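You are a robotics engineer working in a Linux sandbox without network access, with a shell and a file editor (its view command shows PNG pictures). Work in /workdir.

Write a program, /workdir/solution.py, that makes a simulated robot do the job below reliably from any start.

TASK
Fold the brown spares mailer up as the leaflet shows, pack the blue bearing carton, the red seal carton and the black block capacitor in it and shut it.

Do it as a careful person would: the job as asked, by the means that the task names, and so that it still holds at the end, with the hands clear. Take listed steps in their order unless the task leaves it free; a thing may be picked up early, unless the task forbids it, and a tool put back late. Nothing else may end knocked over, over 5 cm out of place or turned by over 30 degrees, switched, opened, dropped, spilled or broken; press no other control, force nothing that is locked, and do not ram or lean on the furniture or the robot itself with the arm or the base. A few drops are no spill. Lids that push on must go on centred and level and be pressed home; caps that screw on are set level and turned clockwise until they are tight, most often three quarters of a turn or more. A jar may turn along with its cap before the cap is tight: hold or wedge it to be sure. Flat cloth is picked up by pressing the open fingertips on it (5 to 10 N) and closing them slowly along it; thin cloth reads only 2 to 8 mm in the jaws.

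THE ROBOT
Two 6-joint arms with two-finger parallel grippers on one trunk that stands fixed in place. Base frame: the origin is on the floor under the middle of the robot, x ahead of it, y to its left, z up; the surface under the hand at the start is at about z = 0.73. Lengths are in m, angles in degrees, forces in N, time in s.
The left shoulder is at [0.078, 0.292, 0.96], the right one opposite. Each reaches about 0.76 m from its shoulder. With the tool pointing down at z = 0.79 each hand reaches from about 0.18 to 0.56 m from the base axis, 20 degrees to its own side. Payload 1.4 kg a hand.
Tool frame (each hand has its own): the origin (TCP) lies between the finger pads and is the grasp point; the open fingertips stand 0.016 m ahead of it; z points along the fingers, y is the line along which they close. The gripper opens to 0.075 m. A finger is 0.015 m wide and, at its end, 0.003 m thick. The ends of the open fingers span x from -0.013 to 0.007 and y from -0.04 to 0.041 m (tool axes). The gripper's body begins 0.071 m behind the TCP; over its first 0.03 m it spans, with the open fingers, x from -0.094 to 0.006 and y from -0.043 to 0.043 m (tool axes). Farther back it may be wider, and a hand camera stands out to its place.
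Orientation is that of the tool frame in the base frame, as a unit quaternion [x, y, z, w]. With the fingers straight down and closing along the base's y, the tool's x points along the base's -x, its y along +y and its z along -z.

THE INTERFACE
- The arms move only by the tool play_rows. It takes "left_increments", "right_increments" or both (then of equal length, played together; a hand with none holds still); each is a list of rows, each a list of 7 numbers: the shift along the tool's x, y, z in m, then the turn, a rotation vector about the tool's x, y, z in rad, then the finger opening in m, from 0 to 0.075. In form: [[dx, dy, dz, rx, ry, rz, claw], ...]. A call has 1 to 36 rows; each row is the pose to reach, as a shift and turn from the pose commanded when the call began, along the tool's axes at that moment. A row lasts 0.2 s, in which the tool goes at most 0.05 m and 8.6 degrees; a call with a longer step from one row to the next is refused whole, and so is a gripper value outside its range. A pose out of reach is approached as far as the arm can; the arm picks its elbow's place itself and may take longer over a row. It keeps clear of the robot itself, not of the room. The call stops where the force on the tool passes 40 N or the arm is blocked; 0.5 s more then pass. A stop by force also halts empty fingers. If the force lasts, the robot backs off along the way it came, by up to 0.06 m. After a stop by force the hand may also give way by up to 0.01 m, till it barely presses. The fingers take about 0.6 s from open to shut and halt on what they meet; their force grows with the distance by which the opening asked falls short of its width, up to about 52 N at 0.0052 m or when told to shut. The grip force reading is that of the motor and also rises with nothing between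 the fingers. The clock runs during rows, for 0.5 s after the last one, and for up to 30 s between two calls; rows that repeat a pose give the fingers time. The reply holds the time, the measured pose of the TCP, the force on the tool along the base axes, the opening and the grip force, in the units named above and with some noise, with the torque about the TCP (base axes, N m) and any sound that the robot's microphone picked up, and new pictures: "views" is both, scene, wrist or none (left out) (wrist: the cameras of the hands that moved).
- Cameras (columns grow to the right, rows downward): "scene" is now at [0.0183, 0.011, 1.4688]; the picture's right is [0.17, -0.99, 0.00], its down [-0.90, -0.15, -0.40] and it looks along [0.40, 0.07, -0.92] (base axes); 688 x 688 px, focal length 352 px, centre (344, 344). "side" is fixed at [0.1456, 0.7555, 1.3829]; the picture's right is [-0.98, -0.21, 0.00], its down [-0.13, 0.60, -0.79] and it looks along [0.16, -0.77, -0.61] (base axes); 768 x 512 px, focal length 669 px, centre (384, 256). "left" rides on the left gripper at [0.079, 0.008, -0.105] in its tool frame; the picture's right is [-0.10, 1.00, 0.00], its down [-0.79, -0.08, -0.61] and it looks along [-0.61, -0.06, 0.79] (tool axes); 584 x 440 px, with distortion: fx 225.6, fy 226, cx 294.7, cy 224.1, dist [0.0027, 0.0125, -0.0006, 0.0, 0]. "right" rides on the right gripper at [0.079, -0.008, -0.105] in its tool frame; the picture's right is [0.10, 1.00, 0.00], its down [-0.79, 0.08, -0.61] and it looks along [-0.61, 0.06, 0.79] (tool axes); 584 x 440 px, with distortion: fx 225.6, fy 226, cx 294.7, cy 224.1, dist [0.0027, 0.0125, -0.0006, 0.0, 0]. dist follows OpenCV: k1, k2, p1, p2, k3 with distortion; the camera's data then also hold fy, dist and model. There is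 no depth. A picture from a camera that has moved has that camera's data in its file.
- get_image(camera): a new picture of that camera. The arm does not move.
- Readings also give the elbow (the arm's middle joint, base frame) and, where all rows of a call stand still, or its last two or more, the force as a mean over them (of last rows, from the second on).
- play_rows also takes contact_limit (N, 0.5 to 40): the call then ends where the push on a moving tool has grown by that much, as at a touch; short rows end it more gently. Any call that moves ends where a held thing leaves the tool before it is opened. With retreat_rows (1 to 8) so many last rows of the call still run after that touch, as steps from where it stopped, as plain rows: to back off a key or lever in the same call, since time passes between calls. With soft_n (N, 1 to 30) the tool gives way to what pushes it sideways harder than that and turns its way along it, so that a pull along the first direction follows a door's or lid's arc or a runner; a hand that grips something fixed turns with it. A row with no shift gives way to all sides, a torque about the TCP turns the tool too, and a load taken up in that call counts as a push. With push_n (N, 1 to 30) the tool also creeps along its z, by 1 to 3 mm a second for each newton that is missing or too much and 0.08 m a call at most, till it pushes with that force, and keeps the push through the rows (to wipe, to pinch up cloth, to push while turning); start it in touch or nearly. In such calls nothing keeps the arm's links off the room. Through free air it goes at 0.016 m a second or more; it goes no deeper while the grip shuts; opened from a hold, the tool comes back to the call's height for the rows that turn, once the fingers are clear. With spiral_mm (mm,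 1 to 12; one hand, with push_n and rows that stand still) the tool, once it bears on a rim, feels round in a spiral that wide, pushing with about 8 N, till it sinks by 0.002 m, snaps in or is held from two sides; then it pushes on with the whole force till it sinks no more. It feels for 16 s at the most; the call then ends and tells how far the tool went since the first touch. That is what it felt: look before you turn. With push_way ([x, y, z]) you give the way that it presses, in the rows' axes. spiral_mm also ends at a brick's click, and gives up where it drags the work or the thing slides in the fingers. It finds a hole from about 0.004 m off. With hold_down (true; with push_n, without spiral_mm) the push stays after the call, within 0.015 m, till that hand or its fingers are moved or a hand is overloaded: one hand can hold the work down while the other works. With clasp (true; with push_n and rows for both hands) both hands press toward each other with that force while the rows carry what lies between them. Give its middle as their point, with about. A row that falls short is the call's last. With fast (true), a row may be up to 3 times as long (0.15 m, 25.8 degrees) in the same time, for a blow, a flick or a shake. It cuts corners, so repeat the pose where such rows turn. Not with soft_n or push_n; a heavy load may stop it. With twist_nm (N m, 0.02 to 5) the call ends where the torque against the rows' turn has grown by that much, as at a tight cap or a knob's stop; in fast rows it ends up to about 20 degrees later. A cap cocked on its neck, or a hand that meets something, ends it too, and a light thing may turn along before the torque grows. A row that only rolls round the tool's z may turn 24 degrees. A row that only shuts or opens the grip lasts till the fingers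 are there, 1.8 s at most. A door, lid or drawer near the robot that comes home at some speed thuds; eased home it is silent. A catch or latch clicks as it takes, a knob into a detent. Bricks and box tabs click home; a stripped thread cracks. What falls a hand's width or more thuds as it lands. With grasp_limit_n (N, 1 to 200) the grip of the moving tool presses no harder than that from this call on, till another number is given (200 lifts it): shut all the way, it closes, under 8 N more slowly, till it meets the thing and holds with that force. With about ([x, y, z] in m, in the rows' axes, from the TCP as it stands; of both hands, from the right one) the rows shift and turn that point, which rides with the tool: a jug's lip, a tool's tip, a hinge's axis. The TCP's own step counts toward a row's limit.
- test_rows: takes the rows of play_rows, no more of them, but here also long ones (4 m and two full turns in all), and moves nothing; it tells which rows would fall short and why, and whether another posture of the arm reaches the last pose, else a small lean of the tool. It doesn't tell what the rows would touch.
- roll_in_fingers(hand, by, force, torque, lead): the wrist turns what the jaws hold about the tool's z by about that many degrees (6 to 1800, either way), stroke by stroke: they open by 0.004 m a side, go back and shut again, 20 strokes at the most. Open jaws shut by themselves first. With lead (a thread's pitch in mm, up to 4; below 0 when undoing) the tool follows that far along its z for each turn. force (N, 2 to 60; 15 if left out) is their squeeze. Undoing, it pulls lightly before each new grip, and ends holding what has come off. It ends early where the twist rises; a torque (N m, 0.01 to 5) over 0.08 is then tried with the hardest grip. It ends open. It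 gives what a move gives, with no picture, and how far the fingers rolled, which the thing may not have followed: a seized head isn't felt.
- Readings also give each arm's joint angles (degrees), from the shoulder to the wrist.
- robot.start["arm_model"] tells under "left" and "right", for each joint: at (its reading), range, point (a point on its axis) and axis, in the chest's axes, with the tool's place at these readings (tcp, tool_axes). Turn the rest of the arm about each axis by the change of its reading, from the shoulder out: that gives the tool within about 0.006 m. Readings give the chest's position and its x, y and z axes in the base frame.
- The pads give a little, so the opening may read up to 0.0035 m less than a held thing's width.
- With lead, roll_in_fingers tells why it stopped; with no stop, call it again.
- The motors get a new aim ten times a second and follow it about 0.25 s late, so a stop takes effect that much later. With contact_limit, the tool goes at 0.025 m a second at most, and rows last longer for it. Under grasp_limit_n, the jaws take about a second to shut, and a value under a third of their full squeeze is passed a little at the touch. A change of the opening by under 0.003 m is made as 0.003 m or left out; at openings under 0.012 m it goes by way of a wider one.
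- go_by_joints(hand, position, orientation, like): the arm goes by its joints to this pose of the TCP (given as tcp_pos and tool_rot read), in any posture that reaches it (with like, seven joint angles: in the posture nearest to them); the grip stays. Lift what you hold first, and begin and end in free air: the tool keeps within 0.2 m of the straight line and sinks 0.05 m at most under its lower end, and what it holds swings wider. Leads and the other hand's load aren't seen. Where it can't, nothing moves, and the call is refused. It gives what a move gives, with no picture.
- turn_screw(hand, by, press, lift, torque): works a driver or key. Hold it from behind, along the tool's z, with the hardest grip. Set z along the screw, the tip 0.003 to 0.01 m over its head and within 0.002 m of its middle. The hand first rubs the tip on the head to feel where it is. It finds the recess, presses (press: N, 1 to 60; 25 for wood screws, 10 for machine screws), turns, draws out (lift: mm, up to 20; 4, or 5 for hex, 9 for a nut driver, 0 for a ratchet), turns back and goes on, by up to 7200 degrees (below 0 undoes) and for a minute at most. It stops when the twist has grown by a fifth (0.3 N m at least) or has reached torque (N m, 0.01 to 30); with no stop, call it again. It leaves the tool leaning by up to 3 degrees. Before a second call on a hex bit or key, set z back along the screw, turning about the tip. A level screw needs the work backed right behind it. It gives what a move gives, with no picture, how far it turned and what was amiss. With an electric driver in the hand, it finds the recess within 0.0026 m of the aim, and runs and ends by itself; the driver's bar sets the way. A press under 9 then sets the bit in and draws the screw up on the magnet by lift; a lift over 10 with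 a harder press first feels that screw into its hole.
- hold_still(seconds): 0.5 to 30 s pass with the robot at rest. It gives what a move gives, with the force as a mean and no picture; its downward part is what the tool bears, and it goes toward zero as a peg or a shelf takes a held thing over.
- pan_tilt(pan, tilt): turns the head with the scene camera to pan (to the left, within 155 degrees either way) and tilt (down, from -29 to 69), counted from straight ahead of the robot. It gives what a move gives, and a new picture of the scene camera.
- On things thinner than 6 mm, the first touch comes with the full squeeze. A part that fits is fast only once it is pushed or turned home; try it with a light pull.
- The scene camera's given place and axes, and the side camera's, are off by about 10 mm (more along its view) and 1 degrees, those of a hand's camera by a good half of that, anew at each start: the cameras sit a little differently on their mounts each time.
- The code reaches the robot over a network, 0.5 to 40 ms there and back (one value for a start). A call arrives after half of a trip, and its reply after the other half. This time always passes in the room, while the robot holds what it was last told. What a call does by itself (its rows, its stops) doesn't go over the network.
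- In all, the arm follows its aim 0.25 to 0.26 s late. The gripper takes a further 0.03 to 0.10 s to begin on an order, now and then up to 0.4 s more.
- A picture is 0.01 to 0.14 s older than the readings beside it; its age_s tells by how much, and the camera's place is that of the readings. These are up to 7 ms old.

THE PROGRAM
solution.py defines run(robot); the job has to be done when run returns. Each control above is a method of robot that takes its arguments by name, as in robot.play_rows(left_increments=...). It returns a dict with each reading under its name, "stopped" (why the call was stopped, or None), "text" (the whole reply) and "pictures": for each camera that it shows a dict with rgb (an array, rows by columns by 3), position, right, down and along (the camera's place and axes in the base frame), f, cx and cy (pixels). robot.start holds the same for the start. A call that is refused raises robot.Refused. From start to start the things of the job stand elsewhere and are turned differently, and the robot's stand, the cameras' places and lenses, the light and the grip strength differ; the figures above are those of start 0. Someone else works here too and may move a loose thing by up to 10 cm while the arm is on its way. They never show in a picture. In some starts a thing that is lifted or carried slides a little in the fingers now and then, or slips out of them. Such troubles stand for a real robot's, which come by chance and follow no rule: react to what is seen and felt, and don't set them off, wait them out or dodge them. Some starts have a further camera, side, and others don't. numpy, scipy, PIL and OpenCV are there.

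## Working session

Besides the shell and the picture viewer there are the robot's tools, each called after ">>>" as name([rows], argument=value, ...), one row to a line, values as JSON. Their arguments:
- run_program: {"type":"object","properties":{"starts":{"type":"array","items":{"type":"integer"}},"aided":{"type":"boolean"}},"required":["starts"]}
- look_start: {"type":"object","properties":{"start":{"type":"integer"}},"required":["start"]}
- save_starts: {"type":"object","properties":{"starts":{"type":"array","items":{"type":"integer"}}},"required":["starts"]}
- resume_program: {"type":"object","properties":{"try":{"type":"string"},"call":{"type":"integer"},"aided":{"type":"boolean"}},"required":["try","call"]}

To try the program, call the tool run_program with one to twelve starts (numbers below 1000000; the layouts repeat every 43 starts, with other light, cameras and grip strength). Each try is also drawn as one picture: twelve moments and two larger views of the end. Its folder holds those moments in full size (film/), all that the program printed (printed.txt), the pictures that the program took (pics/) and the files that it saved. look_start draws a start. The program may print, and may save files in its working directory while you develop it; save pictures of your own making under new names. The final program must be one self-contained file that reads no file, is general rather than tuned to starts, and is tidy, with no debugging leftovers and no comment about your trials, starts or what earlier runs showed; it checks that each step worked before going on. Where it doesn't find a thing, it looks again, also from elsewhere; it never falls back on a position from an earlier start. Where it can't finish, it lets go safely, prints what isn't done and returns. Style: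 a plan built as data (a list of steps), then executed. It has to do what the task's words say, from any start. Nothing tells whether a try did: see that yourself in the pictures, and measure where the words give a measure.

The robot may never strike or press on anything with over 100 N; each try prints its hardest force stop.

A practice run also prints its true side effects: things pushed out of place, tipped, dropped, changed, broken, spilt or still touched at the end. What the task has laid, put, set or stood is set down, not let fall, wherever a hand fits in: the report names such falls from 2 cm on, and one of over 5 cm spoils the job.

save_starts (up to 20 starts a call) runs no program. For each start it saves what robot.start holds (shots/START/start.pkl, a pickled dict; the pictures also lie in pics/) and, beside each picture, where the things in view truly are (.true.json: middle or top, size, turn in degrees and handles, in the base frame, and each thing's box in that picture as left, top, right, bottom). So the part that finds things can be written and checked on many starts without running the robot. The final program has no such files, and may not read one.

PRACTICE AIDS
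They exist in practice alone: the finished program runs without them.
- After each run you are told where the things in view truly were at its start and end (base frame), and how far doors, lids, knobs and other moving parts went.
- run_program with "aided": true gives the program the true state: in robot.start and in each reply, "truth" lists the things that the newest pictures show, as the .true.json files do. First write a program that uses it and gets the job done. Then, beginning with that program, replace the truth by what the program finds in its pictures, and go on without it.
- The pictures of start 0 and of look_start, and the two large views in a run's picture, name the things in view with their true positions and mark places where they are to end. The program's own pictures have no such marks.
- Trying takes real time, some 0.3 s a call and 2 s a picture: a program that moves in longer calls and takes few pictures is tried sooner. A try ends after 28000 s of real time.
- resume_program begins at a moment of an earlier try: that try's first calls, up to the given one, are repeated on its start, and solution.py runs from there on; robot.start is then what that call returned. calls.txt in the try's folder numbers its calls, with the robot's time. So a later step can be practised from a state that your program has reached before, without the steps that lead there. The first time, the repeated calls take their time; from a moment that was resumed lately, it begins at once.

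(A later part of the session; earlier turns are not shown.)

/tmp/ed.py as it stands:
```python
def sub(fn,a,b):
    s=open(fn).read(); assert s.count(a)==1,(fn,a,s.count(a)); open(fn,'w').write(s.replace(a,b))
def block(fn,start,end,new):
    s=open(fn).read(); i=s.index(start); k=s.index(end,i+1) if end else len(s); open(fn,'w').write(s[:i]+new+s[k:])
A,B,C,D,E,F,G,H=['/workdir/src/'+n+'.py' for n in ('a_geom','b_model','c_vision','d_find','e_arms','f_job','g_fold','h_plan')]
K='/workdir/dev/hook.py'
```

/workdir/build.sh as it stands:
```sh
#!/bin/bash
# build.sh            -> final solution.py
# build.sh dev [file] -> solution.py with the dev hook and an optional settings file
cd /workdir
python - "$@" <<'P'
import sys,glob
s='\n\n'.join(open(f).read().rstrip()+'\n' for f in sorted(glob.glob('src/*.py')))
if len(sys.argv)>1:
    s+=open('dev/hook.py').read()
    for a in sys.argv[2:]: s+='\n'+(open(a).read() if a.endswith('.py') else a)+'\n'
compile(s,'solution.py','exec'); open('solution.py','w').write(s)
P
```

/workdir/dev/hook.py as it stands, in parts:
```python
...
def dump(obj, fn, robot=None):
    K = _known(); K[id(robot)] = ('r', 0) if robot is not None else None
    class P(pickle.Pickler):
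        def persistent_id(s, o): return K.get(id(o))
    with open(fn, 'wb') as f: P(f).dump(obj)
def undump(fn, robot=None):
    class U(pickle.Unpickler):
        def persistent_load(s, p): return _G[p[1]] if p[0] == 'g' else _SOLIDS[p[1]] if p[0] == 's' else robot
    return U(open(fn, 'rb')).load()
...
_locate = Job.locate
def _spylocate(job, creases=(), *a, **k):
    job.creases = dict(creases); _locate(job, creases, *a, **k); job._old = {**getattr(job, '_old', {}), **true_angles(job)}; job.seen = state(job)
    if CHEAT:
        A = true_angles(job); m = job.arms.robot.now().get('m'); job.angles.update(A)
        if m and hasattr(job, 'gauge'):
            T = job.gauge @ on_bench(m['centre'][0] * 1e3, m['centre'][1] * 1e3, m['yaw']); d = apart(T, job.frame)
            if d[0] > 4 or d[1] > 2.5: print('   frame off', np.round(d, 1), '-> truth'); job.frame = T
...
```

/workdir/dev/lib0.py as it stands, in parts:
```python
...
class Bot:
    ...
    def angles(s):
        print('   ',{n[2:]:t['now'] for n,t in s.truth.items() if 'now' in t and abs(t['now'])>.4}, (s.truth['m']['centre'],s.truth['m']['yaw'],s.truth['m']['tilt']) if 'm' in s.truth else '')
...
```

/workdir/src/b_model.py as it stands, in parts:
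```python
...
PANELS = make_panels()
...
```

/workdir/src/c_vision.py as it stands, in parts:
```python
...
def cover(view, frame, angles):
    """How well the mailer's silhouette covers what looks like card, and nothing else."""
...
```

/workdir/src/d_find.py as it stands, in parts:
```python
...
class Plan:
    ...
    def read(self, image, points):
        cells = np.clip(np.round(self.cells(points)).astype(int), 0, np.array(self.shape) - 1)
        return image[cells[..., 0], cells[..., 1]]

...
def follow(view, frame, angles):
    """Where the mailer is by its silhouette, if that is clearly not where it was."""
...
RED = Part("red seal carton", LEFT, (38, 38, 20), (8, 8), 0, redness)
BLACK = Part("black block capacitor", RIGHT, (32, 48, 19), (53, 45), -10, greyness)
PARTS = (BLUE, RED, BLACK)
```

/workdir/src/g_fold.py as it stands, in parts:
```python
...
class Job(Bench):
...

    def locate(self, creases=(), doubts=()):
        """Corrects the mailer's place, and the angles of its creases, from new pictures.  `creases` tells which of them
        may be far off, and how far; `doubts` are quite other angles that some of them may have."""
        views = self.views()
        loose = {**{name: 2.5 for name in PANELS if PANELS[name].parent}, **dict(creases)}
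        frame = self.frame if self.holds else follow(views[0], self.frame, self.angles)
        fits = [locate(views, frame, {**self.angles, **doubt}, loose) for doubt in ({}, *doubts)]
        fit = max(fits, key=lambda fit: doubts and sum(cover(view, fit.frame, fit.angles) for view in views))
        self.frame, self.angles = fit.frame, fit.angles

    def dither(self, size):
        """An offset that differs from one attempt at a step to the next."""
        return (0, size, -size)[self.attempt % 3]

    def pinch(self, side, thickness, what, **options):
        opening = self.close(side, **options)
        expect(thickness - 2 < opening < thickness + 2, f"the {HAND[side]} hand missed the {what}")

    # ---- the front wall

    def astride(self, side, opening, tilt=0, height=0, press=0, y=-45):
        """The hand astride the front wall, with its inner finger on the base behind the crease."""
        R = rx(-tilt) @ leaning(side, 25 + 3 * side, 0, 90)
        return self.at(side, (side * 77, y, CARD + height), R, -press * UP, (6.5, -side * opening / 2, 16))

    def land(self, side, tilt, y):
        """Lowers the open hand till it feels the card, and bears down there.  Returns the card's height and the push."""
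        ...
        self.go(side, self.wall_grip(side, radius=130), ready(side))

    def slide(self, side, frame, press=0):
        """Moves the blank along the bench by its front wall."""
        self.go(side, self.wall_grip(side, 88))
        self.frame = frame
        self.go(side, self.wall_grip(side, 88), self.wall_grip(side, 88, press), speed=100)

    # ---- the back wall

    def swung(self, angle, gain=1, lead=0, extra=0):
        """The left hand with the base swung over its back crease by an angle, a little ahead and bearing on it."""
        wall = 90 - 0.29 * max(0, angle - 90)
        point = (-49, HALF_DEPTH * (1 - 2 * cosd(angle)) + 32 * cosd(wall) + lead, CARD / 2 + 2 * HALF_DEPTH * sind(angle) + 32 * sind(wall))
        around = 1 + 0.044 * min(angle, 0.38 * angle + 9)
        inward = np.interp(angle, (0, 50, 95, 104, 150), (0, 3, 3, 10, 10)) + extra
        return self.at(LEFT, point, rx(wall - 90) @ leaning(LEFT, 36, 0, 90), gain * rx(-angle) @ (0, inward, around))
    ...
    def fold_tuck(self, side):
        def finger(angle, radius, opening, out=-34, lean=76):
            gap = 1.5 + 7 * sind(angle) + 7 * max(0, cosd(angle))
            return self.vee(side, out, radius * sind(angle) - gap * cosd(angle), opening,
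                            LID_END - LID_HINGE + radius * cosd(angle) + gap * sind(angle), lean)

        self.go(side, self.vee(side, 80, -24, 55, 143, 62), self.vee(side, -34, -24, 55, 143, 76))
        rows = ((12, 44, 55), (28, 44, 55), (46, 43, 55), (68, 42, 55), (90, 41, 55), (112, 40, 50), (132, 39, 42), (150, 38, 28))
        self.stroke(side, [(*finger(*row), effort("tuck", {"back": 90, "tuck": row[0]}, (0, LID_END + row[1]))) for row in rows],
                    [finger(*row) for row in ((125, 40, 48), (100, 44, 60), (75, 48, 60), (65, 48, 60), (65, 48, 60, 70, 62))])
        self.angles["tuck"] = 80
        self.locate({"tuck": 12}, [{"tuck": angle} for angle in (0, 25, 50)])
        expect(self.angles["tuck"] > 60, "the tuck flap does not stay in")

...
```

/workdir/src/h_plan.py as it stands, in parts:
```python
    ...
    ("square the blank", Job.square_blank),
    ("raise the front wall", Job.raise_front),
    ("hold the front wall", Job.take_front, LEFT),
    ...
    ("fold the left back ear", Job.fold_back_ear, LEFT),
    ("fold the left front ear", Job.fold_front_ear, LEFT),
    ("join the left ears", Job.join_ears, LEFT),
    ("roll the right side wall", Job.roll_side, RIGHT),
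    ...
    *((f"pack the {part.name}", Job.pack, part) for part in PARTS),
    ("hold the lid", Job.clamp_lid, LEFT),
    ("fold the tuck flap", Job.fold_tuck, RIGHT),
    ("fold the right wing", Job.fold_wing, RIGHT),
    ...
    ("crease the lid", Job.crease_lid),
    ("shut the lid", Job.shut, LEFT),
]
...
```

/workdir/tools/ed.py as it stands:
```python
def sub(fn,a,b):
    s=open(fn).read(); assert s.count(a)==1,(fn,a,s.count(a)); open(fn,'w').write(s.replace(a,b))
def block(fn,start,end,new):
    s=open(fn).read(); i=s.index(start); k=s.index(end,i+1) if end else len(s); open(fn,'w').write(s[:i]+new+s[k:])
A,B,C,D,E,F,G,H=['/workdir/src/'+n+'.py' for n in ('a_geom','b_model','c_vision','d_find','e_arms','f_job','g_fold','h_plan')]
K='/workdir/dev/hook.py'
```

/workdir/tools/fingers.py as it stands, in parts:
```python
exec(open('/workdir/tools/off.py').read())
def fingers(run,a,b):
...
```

```bash
cd /workdir; sed -i 's/(32, 48, 19), (53, 45), -10/(32, 48, 19), (53, 41), -10/' src/d_find.py; cat src/c_vision.py; sed -n 60,100p src/d_find.py
```

```text
# ---------------------------------------------------------------- pictures

class View:
    """A picture, its camera's pose and the bodies that may stand in its way."""

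    def __init__(self, picture):
        self.rgb = cv2.GaussianBlur(np.asarray(picture["rgb"], np.float32), (0, 0), 0.6)
        self.given = pose(np.column_stack([picture[k] for k in ("right", "down", "along")]),
                          np.multiply(picture["position"], 1000))
        self.given[:3, :3] = Rotation.from_matrix(self.given[:3, :3]).as_matrix()
        self.pose = self.given
        self.focal = np.array([picture["f"], picture.get("fy", picture["f"])])
        self.centre = np.array([picture["cx"], picture["cy"]]) - 0.5
        self.dist = np.array(picture.get("dist", np.zeros(5)), float)
        self.blockers = []
        self.bench = self.card = np.zeros(2)

    def project(self, points, camera=None):
        p = apply(inv(self.pose if camera is None else camera), points)
        xy = np.clip(p[:, :2] / np.maximum(p[:, 2:], 1e-3), -3, 3)
        k1, k2, p1, p2, k3 = self.dist
        x, y = xy.T
        r2 = x * x + y * y
        xy = xy * (1 + r2 * (k1 + r2 * (k2 + r2 * k3)))[:, None]
        xy += np.column_stack([2 * p1 * x * y + p2 * (r2 + 2 * x * x), p1 * (r2 + 2 * y * y) + 2 * p2 * x * y])
        return xy * self.focal + self.centre

    def rays(self, pixels):
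        xy = cv2.undistortPoints(((np.asarray(pixels, float) - self.centre) / self.focal).reshape(-1, 1, 2),
                                 np.eye(3), self.dist).reshape(-1, 2)
        return unit(np.column_stack([xy, np.ones(len(xy))])) @ self.pose[:3, :3].T

    def holds(self, pixels, border=3):
        return ((pixels > border) & (pixels < np.array(self.rgb.shape[1::-1]) - 1 - border)).all(-1)

    def colours(self, pixels):
        pixels = np.asarray(pixels, np.float32)
        rows = pixels.reshape(len(pixels), -1, 2)
        return cv2.remap(self.rgb, rows, None, cv2.INTER_LINEAR, borderMode=cv2.BORDER_REPLICATE).reshape(*pixels.shape[:-1], 3)

    def hidden(self, points, margin=6.0):
        """Which points the robot hides, or nearly."""
        eye = self.pose[:3, 3]
        far = norm(points - eye, axis=1)
        rays, near = (points - eye) / far[:, None], np.full(len(points), np.inf)
        for solid, T in self.blockers:
            near = np.minimum(near, solid.hit(T, eye, rays, margin))
        return near < far

    def plan(self, grid):
        """The colours at a grid of points, and which of the points are in sight."""
        pixels = self.project(grid.reshape(-1, 3)).reshape(*grid.shape[:2], 2)
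        coarse = grid[1::3, 1::3]
        covered = self.hidden(coarse.reshape(-1, 3)).reshape(coarse.shape[:2])
        covered = cv2.resize(covered.astype(np.float32), grid.shape[1::-1]) > 0.1
        ahead = (grid - self.pose[:3, 3]) @ self.pose[:3, 2] > 20
        return self.colours(pixels), self.holds(pixels) & ahead & ~covered

    def cardness(self, colours):
        """How much like the mailer's card colours are, from 0 to 1."""
        red, blue = np.moveaxis(hue(colours) - self.card, -1, 0)
        return np.exp(-(np.where(red < 0, red / 0.16, red / 0.3) ** 2 + np.where(blue < 0, blue / 0.26, blue / 0.4) ** 2) ** 2)

    def benchness(self, colours):
        """How much like the bench top colours are, from 0 to 1."""
        red, blue = np.moveaxis(hue(colours) - self.bench, -1, 0)
        return rise(-red, -0.17, -0.05) * rise(blue, -0.16, -0.06)


def rise(values, low, high):
    return np.clip((values - low) / (high - low), 0, 1)


def hue(colours):
    """The logarithms of red over green and of green over blue."""
    logs = np.log(colours + 4)
    return logs[..., :2] - logs[..., 1:]


def first_panel(frame, angles, eye, rays):
    """The distance to the mailer along each ray, and the number of the panel that is met."""
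    far = np.array([PANELS[name].solid.hit(frame @ T, eye, rays) for name, T in unfold(angles).items()])
    return far.min(0), far.argmin(0)


class Outline:
    """The points on the rims of the mailer's panels that a view should show as edges."""

    def __init__(self, view, frame, angles):
        eye, poses = view.pose[:3, 3], unfold(angles)
        owner = np.concatenate([np.full(len(p.rim), i) for i, p in enumerate(PANELS.values())])
        rim = np.concatenate([p.rim for p in PANELS.values()])
        T = np.array([frame @ P for P in poses.values()])[owner]
        local, along, out = (np.einsum("nij,nj->ni", T[:, :3, :3], rim[:, k]) for k in range(3))
        facing = np.einsum("ni,ni->n", unit(eye - local - T[:, :3, 3]), T[:, :3, 2])
        flat = rim[:, 0] + np.sign(facing)[:, None] * UP * CARD / 2
        points = np.einsum("nij,nj->ni", T[:, :3, :3], flat) + T[:, :3, 3]
        pixels = view.project(points)
        normals = unit(view.project(points + along) - pixels) @ np.array([[0, 1], [-1, 0]])
        normals *= np.sign(np.einsum("ni,ni->n", normals, view.project(points + out) - pixels))[:, None]
        keep = np.flatnonzero(view.holds(pixels) & (np.abs(facing) > 0.15) & ((points - eye) @ view.pose[:3, 2] > 30))
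        keep = keep[~view.hidden(points[keep])]
        crease = np.zeros(0, bool)
        if len(keep):
            far = norm(points[keep] - eye, axis=1)
            step = np.maximum(2, 5 * view.focal[0] / far)[:, None] * normals[keep]
            inside, own = first_panel(frame, angles, eye, view.rays(pixels[keep] - step))
            beyond, other = first_panel(frame, angles, eye, view.rays(pixels[keep] + step))
            faces = np.array([(frame @ P)[:3, 2] for P in poses.values()])
            level = np.abs(np.einsum("ni,ni->n", faces[own], faces[other])) > 0.94
            crease = np.isfinite(beyond)
            shown = (own == owner[keep]) & np.isfinite(inside) & ~(crease & (level | (beyond < far - 25)))
            keep, crease = keep[shown], crease[shown]
        self.owner, self.flat, self.pixels, self.normals = owner[keep], flat[keep], pixels[keep], normals[keep]
        self.on_card = crease

    def points(self, poses):
        T = poses[self.owner]
        return np.einsum("nij,nj->ni", T[:, :3, :3], self.flat) + T[:, :3, 3]

    def responses(self, view, reach):
        """Offsets along the normals, and how much like the expected edge the picture is at each."""
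        offsets = np.arange(-reach - 2, reach + 2.25, 0.5)
        line = self.pixels[:, None] + offsets[None, :, None] * self.normals[:, None]
        sideways = (self.normals @ np.array([[0, 1], [-1, 0]]))[:, None]
        colours = sum(view.colours(line + k * sideways) for k in (-1, 0, 1)) / 3
        card, red = view.cardness(colours), colours[..., 0]
        inner, outer = card[:, :-8], card[:, 8:]
        step = (red[:, 2:-6] - red[:, 6:-2]) / (np.maximum(red[:, :-8], red[:, 8:]).max(1, keepdims=True) + 10)
        rim = np.maximum(step, -0.5 * step) * inner * (1 - 0.8 * outer)
        return offsets[4:-4], np.where(self.on_card[:, None], np.abs(step) * inner * outer, rim), np.abs(step)

    def search(self, view, reach):
        """Where the picture has each edge, and how sure that is."""
        offsets, score, slope = self.responses(view, reach)
        peak = (slope[:, 1:-1] >= slope[:, :-2]) & (slope[:, 1:-1] >= slope[:, 2:])
        score = score[:, 1:-1] * peak
        best = (score * np.exp(-0.5 * (offsets[1:-1] / reach) ** 2)).argmax(1)
        rows = np.arange(len(best))
        a, b, c = (slope[rows, best + k] for k in range(3))
        found = offsets[best + 1] + 0.25 * np.clip((c - a) / (2 * b - a - c + 1e-6), -1, 1)
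        return self.pixels + found[:, None] * self.normals, np.clip(score[rows, best] / 0.15, 0, 1)


def gauss_newton(misses, v, weigh):
    """One robust least-squares step; weigh(miss, round) gives the weight of each miss."""
    miss = misses(v)
    slopes = np.column_stack([(misses(v + 0.05 * e) - miss) / 0.05 for e in np.eye(len(v))])
    step = np.zeros(len(v))
    for part in np.linspace(0, 1, 6):
        weights = weigh(miss + slopes @ step, part)
        normal = slopes.T * weights @ slopes
        step = -np.linalg.solve(normal, slopes.T @ (weights * miss))
    return v + step, weights, inv(normal)


class EdgeFit:
    """Fits the mailer to the edges in some views.  place(v) gives the mailer's frame and crease
    angles for the unknowns v, which lie within about `spread` of zero."""

    def __init__(self, views, place, spread, reaches):
        self.v, count = np.zeros(len(spread)), len(spread)
        for reach in reaches:
            self.outlines = [Outline(view, *place(self.v)) for view in views]
            seen = [(view, outline, *outline.search(view, reach))
                    for view, outline in zip(views, self.outlines) if len(outline.owner)]
            sure = np.concatenate([[]] + [s[3] for s in seen])

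            def misses(v):
                frame, angles = place(v)
                poses = np.array([frame @ P for P in unfold(angles).values()])
                return np.concatenate([v / spread] + [((view.project(outline.points(poses)) - found) * outline.normals).sum(1)
                                                      for view, outline, found, _ in seen])

            def weigh(miss, part):
                return np.r_[np.ones(count), sure / (1 + (miss[count:] * 4 ** part / reach) ** 2) ** 2]

            self.v, weights, self.covariance = gauss_newton(misses, self.v, weigh)
        self.weights, self.owner = weights[count:], np.concatenate([o.owner for o in self.outlines])
        self.support = self.weights.sum()
        self.share = self.support / max(len(self.weights), 1)
        self.frame, self.angles = place(self.v)


def cover(view, frame, angles):
    """How well the mailer's silhouette covers what looks like card, and nothing else."""
    pixels = np.mgrid[3:view.rgb.shape[1]:5, 3:view.rgb.shape[0]:5].reshape(2, -1).T
    eye, rays = view.pose[:3, 3], view.rays(pixels)
    far = first_panel(frame, angles, eye, rays)[0]
    inside = np.isfinite(far)
    return (view.cardness(view.colours(pixels)) - 0.5)[inside] @ ~view.hidden(eye + rays[inside] * far[inside, None])


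def locate(views, frame, angles, creases):
    """Fits the mailer's frame and crease angles to the views; creases tells how far each may be off."""
    def place(v):
        return frame @ nudge((v[0], v[1], 0, 0, 0, v[2])), {**angles, **{name: angles[name] + d for name, d in zip(creases, v[3:])}}

    return EdgeFit(views, place, (8, 8, 3, *creases.values()), (12, 9, 6, 4, 4))
    eye, corners = view.pose[:3, 3], apply(T, solid.corners)
    flat = (eye + (corners - eye) * ((BENCH + height - eye[2]) / (corners[:, 2:] - eye[2])))[:, :2]
    return flat[ConvexHull(flat).vertices]


def greenest(hues):
    """The middle of the greenest cluster of hues, which is the bench's."""
    return np.median(hues[np.abs(hues[:, 0] - np.percentile(hues[:, 0], 18)) < 0.09], axis=0)


def guess_hues(view):
    """The hues of bench and card, roughly, before it is known where the blank lies."""
    colours, shown = view.plan(Plan((330, 600), (-320, 450), 6).grid)
    bench = greenest(hue(colours[shown] if shown.sum() > 50 else colours.reshape(-1, 3)))
    return bench, bench + (0.35, 0.16)


def measure_hues(views, frame):
    """The hues of bench and card in views of a flat blank whose place is known."""
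    plan = Plan(*[(c - 300, c + 300) for c in frame[:2, 3]], 6)
    outside = plan.distance(plan.mask(footprint(frame)))
    inside = plan.distance(outside > 0) > 10
    looks = [view.plan(plan.grid) for view in views]
    around, card = (np.vstack([hue(colours[shown & where]) for colours, shown in looks])
                    for where in ((outside > 15) & (outside < 70), inside))
    return greenest(around), np.median(card, axis=0)


def find_blank(view):
    """Where the flat blank lies, or None."""
    plan = whole_bench(5, CARD)
    colours, shown = view.plan(plan.grid)
    like = view.cardness(colours)
    _, frame = plan.best(like, 1 - like, shown, lambda yaw: footprint(pose(rz(yaw))), range(-180, 180, 5), 25)
    camera, fit = sight_blank(view, frame)
    if fit.share < 0.4 or fit.support < 30:
        return None
    return on_bench(*fit.frame[:2, 3], yaw_of(fit.frame))


def follow(view, frame, angles):
```

```bash
cd /workdir; cat > /tmp/doubt.py <<'P'
exec(open('/workdir/tools/off.py').read())
from multiprocessing import Pool
SETS={'join the left ears':({'back':8},[{'back':a} for a in (55,70)],'back','back wall'),
      'fold the tuck flap':({'tuck':12},[{'tuck':a} for a in (0,25,50)],'tuck','tuck flap')}
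def one(f):
    d=undump(f)
    if d['step'] not in SETS or d['caller']!='_spylocate' and d['caller']!='locate': return
    cr,doubts,k,tk=SETS[d['step']]
    if d['creases']!=cr: return
    loose={**{n:2.5 for n in PANELS if PANELS[n].parent},**cr}
    fits=[locate(d['views'],d['frame'],{**d['angles'],**x},loose) for x in ({},*doubts)]
    return f[5:].replace('/look_',' ')[:-4],k,d['truth'].get('m '+tk,{}).get('now'),[(round(x.angles[k]),[round(cover(v,x.frame,x.angles)) for v in d['views']],round(x.support),len(x.weights)) for x in fits]
fs=sorted(glob.glob('runs/109_*/look_*.pkl')+glob.glob('runs/096_*/look_*.pkl'))
fs=[f for f in fs if int(f[-7:-4])>170]
with Pool(8) as p: R=[r for r in p.map(one,fs) if r]
pickle.dump(R,open('/tmp/R.pkl','wb'))
for k in ('back','tuck'):
    for r in R:
        if r[1]==k:
            a=r[3][0]; print(r[0][4:],k,r[2],a[0],f's{a[2]}/{a[3]}','|',*[f'{x[0]}:{(np.subtract(a[1],x[1])).tolist()} s{a[2]-x[2]}'.replace(', ',',') for x in r[3][1:] if abs(x[0]-a[0])>6])
P
nproc; OMP_NUM_THREADS=1 python /tmp/doubt.py
```

```text
2
start100 387 back 89.7 90 s109/296 | 63:[14,127,120] s26 71:[14,103,92] s26
start103 212 back 87.6 88 s122/320 | 70:[19,70,41] s31
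start105 219 back 90.3 93 s92/301 | 60:[21,33,102] s18 78:[10,-20,37] s21
start87 245 back 88.2 90 s89/286 | 67:[27,64,67] s14 76:[20,44,46] s18
start89 287 back 89.3 90 s98/304 | 71:[24,81,66] s31
start92 222 back 91.1 94 s81/294 | 48:[17,120,154] s15 78:[18,62,59] s10
start93 241 back 91.1 93 s82/285 | 70:[26,70,36] s21 85:[1,-11,7] s17
start95 291 back 89.0 90 s119/303 | 64:[24,90,114] s37
start96 225 back 89.6 91 s98/300 | 58:[17,89,81] s21 76:[14,42,38] s26
start99 236 back 91.8 94 s103/289 | 56:[19,116,202] s19
start108 197 back 90.3 91 s85/275 | 50:[22,78,121] s16
start109 221 back 88.8 90 s113/296 | 62:[20,97,82] s30
start110 258 back 90.1 92 s104/308 | 64:[22,100,102] s28
start110 264 back 89.9 93 s97/308 | 60:[29,118,153] s25
start110 270 back 89.9 93 s95/308 | 64:[29,118,125] s23
start111 215 back 89.5 92 s109/310 | 68:[25,87,96] s29 76:[14,60,67] s29
start111 221 back 89.4 92 s106/310 | 68:[28,88,100] s29 82:[14,40,41] s28
start111 227 back 89.4 91 s99/312 | 66:[26,84,102] s20
start112 262 back 88.6 90 s88/306 | 64:[24,38,39] s28 79:[12,-18,4] s29
start112 286 back 87.1 89 s85/306 | 60:[28,43,66] s21
start112 310 back 90.2 91 s90/293 | 60:[31,111,68] s20 77:[14,64,29] s18
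start113 238 back 88.2 90 s100/315 | 69:[20,67,85] s31
start114 251 back 88.6 89 s106/297 | 71:[19,88,32] s33
start116 227 back 87.8 90 s96/284 | 70:[17,65,56] s24
start117 272 back 85.2 85 s99/296 | 65:[14,74,45] s34
start118 223 back 88.5 91 s106/314 | 62:[29,93,120] s34
start119 310 back 91.3 93 s95/300 | 47:[26,87,154] s15 72:[20,46,61] s22
start119 316 back 91.2 93 s98/300 | 50:[24,104,149] s12 85:[14,34,18] s17
start119 322 back 91.2 92 s105/301 | 51:[24,109,135] s19 71:[23,83,60] s21
start99 196 back 92.3 95 s92/293 | 52:[16,83,226] s9
start99 202 back 92.3 95 s91/297 | 51:[16,109,243] s13
start99 208 back 92.2 94 s93/297 | 50:[18,103,240] s17
start100 522 tuck 75.5 75 s199/439 | 0:[19,10,17] s49 25:[10,16,20] s53
start103 388 tuck 80.8 83 s173/451 | 0:[13,3,15] s42 25:[1,4,17] s41
start105 372 tuck 83.1 85 s229/505 | 0:[12,-1,13] s52 25:[6,1,15] s52
start89 418 tuck 80.3 82 s246/494 | 0:[20,0,18] s63 25:[9,-2,19] s62
start92 358 tuck 82.6 85 s208/469 | 4:[23,-1,11] s44 25:[10,-1,11] s24 48:[3,-13,13] s28
start93 394 tuck 82.7 86 s234/486 | 0:[25,-1,13] s53 25:[10,-1,16] s34 51:[2,-1,16] s26
start95 432 tuck 80.0 82 s220/456 | -1:[14,5,13] s43 25:[3,2,14] s53
start96 384 tuck 81.1 82 s187/502 | 0:[24,3,26] s39 25:[11,2,29] s38
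start109 369 tuck 79.5 81 s252/468 | 0:[20,1,17] s51 36:[4,-1,18] s33
start111 375 tuck 81.4 80 s243/481 | 0:[22,1,14] s49 25:[9,0,17] s51 39:[2,4,15] s29
start113 402 tuck 79.8 83 s232/472 | 0:[13,-2,13] s54 25:[1,0,12] s56
start114 403 tuck 80.9 83 s235/497 | 0:[21,5,20] s47 25:[9,3,20] s47
start116 389 tuck 80.6 83 s202/480 | 0:[12,-55,14] s67 25:[0,-55,16] s65
start116 408 tuck 87.2 89 s225/486 | 0:[10,-51,18] s75 25:[-1,-51,20] s76
start117 410 tuck 79.4 80 s206/495 | 0:[14,9,15] s39 25:[1,10,18] s40
start118 374 tuck 82.3 84 s223/492 | 0:[24,-2,15] s42 25:[4,-5,15] s28 47:[2,-2,16] s31
```

```bash
cd /workdir; cat > /tmp/doubt2.py <<'P'
exec(open('/workdir/tools/off.py').read())
from multiprocessing import Pool
def run1(d,cr,doubts,first={}):
    loose={**{n:2.5 for n in PANELS if PANELS[n].parent},**cr}
    fits=[locate(d['views'],d['frame'],{**d['angles'],**x},loose) for x in (first,*doubts)]
    return [(x.angles,sum(round(cover(v,x.frame,x.angles)) for v in d['views']),round(x.support),len(x.weights)) for x in fits]
def one(f):
    d=undump(f); name=f[5:].replace('/look_',' ')[:-4]; t=lambda k:d['truth'].get('m '+k,{}).get('now')
    if d['step']=='shut the lid' and d['creases']=={'lid':4} and 'locate' in d['caller']:
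        d['frame']=follow(d['views'][0],d['frame'],d['angles'])
        return name,'lid',t('lid'),run1(d,{'lid':4},[{"lid": lid, "tuck": tuck} for lid in (30, 45, 60) for tuck in (80, 40, 0)])
    if d['step']=='raise the front wall' and 'locate' in d['caller'] and (t('front wall') or 0)>3:
        return name,'front',t('front wall'),run1(d,{'front':4},[{'front':a} for a in (15,30,50)],{'front':0})
    if d['step']=='fold the left front ear' and 'locate' in d['caller'] and '109_start11' in f:
        return name,'back',t('back wall'),run1(d,{'back':8},[{'back':a} for a in (55,70)],{'back':88})
    if d['step']=='hold the lid' and d['creases']=={} and 'locate' in d['caller'] and '109_start11' in f:
        return name,'tuck',t('tuck flap'),run1(d,{'tuck':12},[{'tuck':a} for a in (0,25,50)],{'tuck':80})
fs=sorted(glob.glob('runs/109_*/look_*.pkl')+glob.glob('runs/096_*/look_*.pkl'))
fs=[f for f in fs if int(f[-7:-4])>60]
with Pool(2) as p: R=[r for r in p.map(one,fs) if r]
pickle.dump(R,open('/tmp/R2.pkl','wb'))
for k in ('lid','front','back','tuck'):
    for r in R:
        if r[1]==k:
            H=r[3]; c0,s0=H[0][1],H[0][2]
            if k=='lid': H=[H[0],max(H[1:],key=lambda x:x[1]),max(H[1:],key=lambda x:x[2])]
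            print(r[0][9:],k,r[2],*[f'{x[0][k]:.0f}:c{x[1]-c0},s{x[2]-s0}' for x in H])
P
OMP_NUM_THREADS=1 timeout 570 python /tmp/doubt2.py
```

```text
100 564 lid None 93:c0,s0 60:c24,s75 60:c24,s75
100 579 lid None 92:c0,s0 64:c-39,s54 39:c-98,s78
103 433 lid None 91:c0,s0 52:c-57,s-41 52:c-57,s-41
105 410 lid None 91:c0,s0 58:c-65,s-50 52:c-70,s-21
89 459 lid None 81:c0,s0 51:c-66,s85 51:c-66,s85
92 399 lid None 92:c0,s0 58:c-66,s-92 50:c-71,s-73
93 439 lid None 81:c0,s0 58:c-65,s-11 51:c-67,s44
95 473 lid None 90:c0,s0 43:c-67,s46 43:c-67,s46
96 426 lid None 92:c0,s0 50:c-70,s-47 44:c-71,s-32
109 414 lid None 90:c0,s0 51:c-62,s69 51:c-62,s69
111 413 lid None 93:c0,s0 58:c-67,s-10 40:c-91,s1
113 447 lid 91.4 87:c0,s0 59:c-62,s63 42:c-102,s66
114 445 lid 91.3 91:c0,s0 52:c-61,s-3 52:c-61,s-3
116 450 lid None 91:c0,s0 44:c85,s102 43:c84,s109
116 465 lid None 92:c0,s0 45:c87,s75 46:c86,s115
116 480 lid None 92:c0,s0 46:c90,s134 46:c90,s134
116 495 lid None 102:c0,s0 52:c103,s164 51:c101,s178
117 451 lid None 83:c0,s0 57:c-66,s15 44:c-105,s21
118 412 lid None 91:c0,s0 61:c-64,s-47 50:c-75,s-19
114 121 front 10.8 13:c0,s0 13:c1,s-1 14:c2,s-6 25:c-10,s14
119 168 front 13.2 15:c0,s0 16:c2,s0 16:c1,s-1 17:c-1,s-6
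119 211 front 50.9 -14:c0,s0 14:c2,s-10 51:c257,s76 51:c259,s76
110 241 back 48.4 84:c0,s0 48:c363,s58 48:c362,s56
111 198 back 49.0 82:c0,s0 49:c307,s44 49:c306,s41
112 244 back 48.6 82:c0,s0 48:c302,s39 48:c301,s43
113 221 back 48.5 82:c0,s0 49:c441,s64 49:c441,s65
114 233 back 48.8 94:c0,s0 49:c362,s64 49:c362,s63
116 210 back 48.3 88:c0,s0 48:c281,s71 48:c284,s61
117 253 back 49.1 84:c0,s0 51:c198,s31 51:c197,s30
118 205 back 49.3 82:c0,s0 51:c358,s54 51:c358,s54
119 293 back 49.1 81:c0,s0 48:c260,s35 48:c261,s37
111 360 tuck 0.0 94:c0,s0 4:c112,s-3 7:c107,s-2 39:c65,s-12
113 387 tuck 0.0 89:c0,s0 -0:c119,s29 0:c120,s28 41:c43,s2
114 388 tuck 0.0 83:c0,s0 -3:c69,s7 -1:c67,s7 86:c-35,s-7
116 373 tuck 0.1 83:c0,s0 2:c107,s4 3:c107,s5 93:c-39,s-2
117 396 tuck 0.0 83:c0,s0 0:c108,s6 7:c112,s6 105:c-18,s-9
118 358 tuck 0.0 92:c0,s0 -1:c104,s18 -0:c104,s17 84:c-44,s8
```

```bash
cd /workdir; python - <<'P'
exec(open('/workdir/tools/ed.py').read())
block(G,'    def locate(self','    def dither(','''    def locate(self, creases=(), doubts=(), trust=45):
        """Corrects the mailer's place, and the angles of its creases, from new pictures.  `creases` tells which of them
        may be far off, and how far; `doubts` are quite other angles, taken if they fit better by more than `trust`."""
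        views = self.views()
        loose = {**{name: 2.5 for name in PANELS if PANELS[name].parent}, **dict(creases)}
        frame = self.frame if self.holds else follow(views[0], self.frame, self.angles)
        fits = [locate(views, frame, {**self.angles, **doubt}, loose) for doubt in ({}, *doubts)]
        fit = max(fits, key=lambda fit: doubts and sum(cover(view, fit.frame, fit.angles) for view in views) + trust * (fit is fits[0]))
        self.frame, self.angles = fit.frame, fit.angles

''')
sub(G,'''for tuck in (80, 40, 0)])''','''for tuck in (80, 40, 0)], trust=0)''')
P
./build.sh dev "NOTES=lambda i: False" "VERBOSE=lambda i: i in (15,)"
```

```text
(no output)
```

>>> run_program(starts=[108,112,116,119,120,122,123,124,126,127], aided=true)

```text
start 108: the program ran to its end; ended at 575 s after 435 calls; force stops 1, the hardest at 47 N; side effects: none; picture: runs/116_start108/film.png
truly, at the start (base frame, m): brown spares mailer middle [0.32, 0.029, 0.731], turned -118.0 degrees; blue bearing carton middle [0.294, 0.389, 0.738], turned 175.0 degrees; brown spares mailer inside top [0.323, 0.027, 0.733], turned -118.0 degrees; red seal carton middle [0.549, 0.314, 0.74], turned 79.0 degrees; black block capacitor middle [0.476, -0.25, 0.739], turned -111.0 degrees; brown spares mailer right outer wall middle [0.26, -0.081, 0.731], turned to -0.0 degrees (shut 90.0, open 0.0); brown spares mailer right front ear middle [0.195, -0.031, 0.731], turned to -0.0 degrees (shut 90.0, open 0.0); brown spares mailer front wall middle [0.247, 0.068, 0.731], turned to 0.0 degrees (shut 90.0, open 0.0); brown spares mailer right wall top middle [0.244, -0.112, 0.731], turned to -0.0 degrees (shut 90.0, open 0.0); brown spares mailer right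 back ear middle [0.338, -0.109, 0.731], turned to 0.0 degrees (shut 90.0, open 0.0); brown spares mailer back wall middle [0.393, -0.01, 0.731], turned to -0.0 degrees (shut 90.0, open 0.0); brown spares mailer right inner wall middle [0.228, -0.142, 0.731], turned to -0.0 degrees (shut 90.0, open 0.0); brown spares mailer left inner wall middle [0.412, 0.2, 0.731], turned to -0.0 degrees (shut 90.0, open 0.0); brown spares mailer left wall top middle [0.396, 0.17, 0.731], turned to -0.0 degrees (shut 90.0, open 0.0); brown spares mailer left front ear middle [0.301, 0.167, 0.731], turned to -0.0 degrees (shut 90.0, open 0.0); brown spares mailer left outer wall middle [0.379, 0.139, 0.731], turned to -0.0 degrees (shut 90.0, open 0.0)
truly, at the end (base frame, m): brown spares mailer middle [0.382, -0.009, 0.731], turned -89.0 degrees; blue bearing carton middle [0.375, 0.034, 0.741], turned 91.0 degrees; brown spares mailer inside top [0.386, -0.009, 0.733], turned -89.0 degrees; red seal carton middle [0.384, -0.009, 0.743], turned 86.0 degrees; black block capacitor middle [0.384, -0.056, 0.742], turned -179.0 degrees; brown spares mailer right wall top middle [0.384, -0.1, 0.795], turned to 80.8 degrees (shut 90.0, open 0.0); brown spares mailer left wall top middle [0.381, 0.081, 0.795], turned to 79.6 degrees (shut 90.0, open 0.0); brown spares mailer right front ear middle [0.355, -0.1, 0.762], turned to 89.5 degrees (shut 90.0, open 0.0); brown spares mailer left front ear middle [0.351, 0.08, 0.762], turned to 89.5 degrees (shut 90.0, open 0.0); brown spares mailer right outer wall middle [0.384, -0.103, 0.763], turned to 89.6 degrees (shut 90.0, open 0.0); brown spares mailer left outer wall middle [0.381, 0.084, 0.763], turned to 89.6 degrees (shut 90.0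, open 0.0); brown spares mailer right inner wall middle [0.384, -0.096, 0.765], turned to 98.4 degrees (shut 90.0, open 0.0); brown spares mailer left inner wall middle [0.381, 0.077, 0.765], turned to 99.6 degrees (shut 90.0, open 0.0); brown spares mailer right lid wing middle [0.385, -0.086, 0.77], turned to 103.2 degrees (shut 90.0, open 0.0); brown spares mailer left lid wing middle [0.382, 0.068, 0.77], turned to 101.7 degrees (shut 90.0, open 0.0); brown spares mailer left back ear middle [0.409, 0.081, 0.761], turned to 89.5 degrees (shut 90.0, open 0.0)
truly, parts that move: brown spares mailer right outer wall turns from 90 (shut) to 0 (open) degrees: -0 at the start, -0 to 90.4 on the way, 89.6 at the end; brown spares mailer right front ear turns from 90 (shut) to 0 (open) degrees: -0 at the start, -0 to 172 on the way, 89.5 at the end; brown spares mailer front wall turns from 90 (shut) to 0 (open) degrees: 0 at the start, -26.1 to 91.7 on the way, 89.2 at the end; brown spares mailer right wall top turns from 90 (shut) to 0 (open) degrees: -0 at the start, -0 to 98.2 on the way, 80.8 at the end; brown spares mailer right back ear turns from 90 (shut) to 0 (open) degrees: 0 at the start, 0 to 169.3 on the way, 89.5 at the end; brown spares mailer back wall turns from 90 (shut) to 0 (open) degrees: -0 at the start, -0 to 138.8 on the way, 91.2 at the end; brown spares mailer right inner wall turns from 90 (shut) to 0 (open) degrees: -0 at the start, -0 to 110.7 on the way, 98.4 at the end; brown spares mailer left inner wall turns from 90 (shut) to 0 (open) degrees: -0 at the start, -0 to 111 on the way, 99.6 at the end
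   [113] STOP row 1 (right hand): the force on the tool passed its limit at
   [184] REACH left  row 1 (row 1: the arm can't take that pose from this posture; short by 0.0 m and 3.0 degrees)
15 [180] join the left ears: 382,-4,-90/391,-5,-91 back90/88
   [246] heard click
   [277] STOP row 4 (left hand): the held thing left the tool; the commande
   [298] heard click
   [423] STOP row 13 (left hand): the held thing left the tool; the command
UNDONE []

start 112: the program ran to its end; ended at 726 s after 566 calls; force stops 0; side effects: none; picture: runs/116_start112/film.png
truly, at the start (base frame, m): brown spares mailer middle [0.455, -0.121, 0.731], turned -39.0 degrees; blue bearing carton middle [0.542, 0.338, 0.738], turned -98.0 degrees; brown spares mailer inside top [0.457, -0.118, 0.733], turned -39.0 degrees; red seal carton middle [0.622, 0.225, 0.74], turned -148.0 degrees; black block capacitor middle [0.378, -0.363, 0.739], turned -118.0 degrees; large former block middle [0.42, 0.49, 0.736], turned -8.0 degrees; small former block middle [0.43, 0.59, 0.736], turned 8.0 degrees; brown spares mailer left front ear middle [0.316, -0.113, 0.731], turned to -0.0 degrees (shut 90.0, open 0.0); brown spares mailer left outer wall middle [0.358, -0.042, 0.731], turned to -0.0 degrees (shut 90.0, open 0.0); brown spares mailer front wall middle [0.403, -0.185, 0.731], turned to 0.0 degrees (shut 90.0, open 0.0); brown spares mailer left wall top middle [0.331, -0.02, 0.731], turned to -0.0 degrees (shut 90.0, open 0.0); brown spares mailer left inner wall middle [0.305, 0.001, 0.731], turned to -0.0 degrees (shut 90.0, open 0.0); steel clamp collar middle [0.545, 0.505, 0.735], turned -90.0 degrees; brown spares mailer left back ear middle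 [0.419, 0.013, 0.731], turned to 0.0 degrees (shut 90.0, open 0.0); medium former block middle [0.58, 0.595, 0.736], turned 0.0 degrees; brown spares mailer back wall middle [0.507, -0.057, 0.731], turned to -0.0 degrees (shut 90.0, open 0.0)
truly, at the end (base frame, m): brown spares mailer middle [0.395, 0.001, 0.731], turned -90.0 degrees; blue bearing carton middle [0.394, 0.043, 0.741], turned -90.0 degrees; brown spares mailer inside top [0.399, 0.001, 0.733], turned -90.0 degrees; red seal carton middle [0.398, -0.007, 0.743], turned -179.0 degrees; black block capacitor middle [0.372, -0.276, 0.746], turned -45.0 degrees; brown spares mailer right lid wing middle [0.449, -0.103, 0.844], turned to 0.3 degrees (shut 90.0, open 0.0); brown spares mailer left lid wing middle [0.449, 0.107, 0.844], turned to -1.2 degrees (shut 90.0, open 0.0); brown spares mailer right wall top middle [0.395, -0.089, 0.795], turned to 80.2 degrees (shut 90.0, open 0.0); brown spares mailer left wall top middle [0.394, 0.092, 0.795], turned to 80.0 degrees (shut 90.0, open 0.0); brown spares mailer left front ear middle [0.365, 0.091, 0.762], turned to 89.4 degrees (shut 90.0, open 0.0); brown spares mailer right outer wall middle [0.395, -0.092, 0.763], turned to 89.6 degrees (shut 90.0, open 0.0); brown spares mailer left outer wall middle [0.394, 0.095, 0.763], turned to 89.6 degrees (shut 90.0, open 0.0); brown spares mailer right inner wall middle [0.395, -0.085, 0.765], turned to 99.0 degrees (shut 90.0, open 0.0); brown spares mailer left inner wall middle [0.394, 0.088, 0.765], turned to 99.3 degrees (shut 90.0, open 0.0); brown spares mailer right back ear middle [0.424, -0.089, 0.762], turned to 89.5 degrees (shut 90.0, open 0.0); brown spares mailer left back ear middle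 [0.424, 0.092, 0.762], turned to 89.4 degrees (shut 90.0, open 0.0)
truly, parts that move: brown spares mailer left front ear turns from 90 (shut) to 0 (open) degrees: -0 at the start, -0 to 172 on the way, 89.4 at the end; brown spares mailer left outer wall turns from 90 (shut) to 0 (open) degrees: -0 at the start, -4.8 to 90.4 on the way, 89.6 at the end; brown spares mailer front wall turns from 90 (shut) to 0 (open) degrees: 0 at the start, -27 to 89.7 on the way, 89.2 at the end; brown spares mailer left wall top turns from 90 (shut) to 0 (open) degrees: -0 at the start, -0.1 to 99.1 on the way, 80 at the end; brown spares mailer left inner wall turns from 90 (shut) to 0 (open) degrees: -0 at the start, -0 to 110.9 on the way, 99.3 at the end; brown spares mailer left back ear turns from 90 (shut) to 0 (open) degrees: 0 at the start, 0 to 169.9 on the way, 89.4 at the end; brown spares mailer back wall turns from 90 (shut) to 0 (open) degrees: -0 at the start, -0 to 138.8 on the way, 89.1 at the end; brown spares mailer right front ear turns from 90 (shut) to 0 (open) degrees: -0 at the start, -0 to 171.8 on the way, 89.5 at the end
1 [3-35] FAIL 442,-124,-40/455,-121,-39 :: learn the hands' and cameras' errors: the pictures of the blank do not agree
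15 [241] join the left ears: 383,-8,-90/398,0,-89 back89/88
   [279] STOP row 1 (right hand): the held thing left the tool; the command
   [300] heard click
   [331] STOP row 4 (left hand): the held thing left the tool; the commande
   [352] heard click
   [377] STOP row 14 (left hand): the held thing left the tool; the command
19 [368-382] FAIL 384,-2,-90/395,1,-90 lid-2/-1 tL73/80 iL89/99 :: pack the blue bearing carton: the blue bearing carton slipped out
   [407] STOP row 6 (left hand): the held thing left the tool; the commande
19 [388-412] FAIL 383,-2,-90/395,1,-90 lid-1/-1 tL73/80 iL89/99 :: pack the blue bearing carton: the blue bearing carton slipped out
   [444] STOP row 6 (left hand): the held thing left the tool; the commande
20 [434-449] FAIL 384,-2,-90/395,1,-90 lid-1/-1 tL75/80 iL87/99 :: pack the red seal carton: the red seal carton slipped out
   [482] STOP row 11 (right hand): the held thing left the tool; the comman
21 [473-487] FAIL 383,-2,-90/395,1,-90 lid-1/-1 iR91/99 :: pack the black block capacitor: the black block capacitor slipped out
21 [493-516] FAIL 384,-1,-90/395,1,-90 lid-1/-1 tR75/80 iR84/99 :: pack the black block capacitor: the hand missed the black block capacitor
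21 [521-537] FAIL 384,-2,-90/395,1,-90 lid-1 tL74/80 iL80/99 tR72/80 iR80/99 :: pack the black block capacitor: the hand missed the black block capacitor
21 [542-558] FAIL 384,-2,-90/395,1,-90 lid-1 tL75/80 iL78/99 tR72/80 iR79/99 :: pack the black block capacitor: the hand missed the black block capacitor
UNDONE ['pack the black block capacitor']

start 116: the program ran to its end; ended at 605 s after 444 calls; force stops 0; side effects: none; picture: runs/116_start116/film.png
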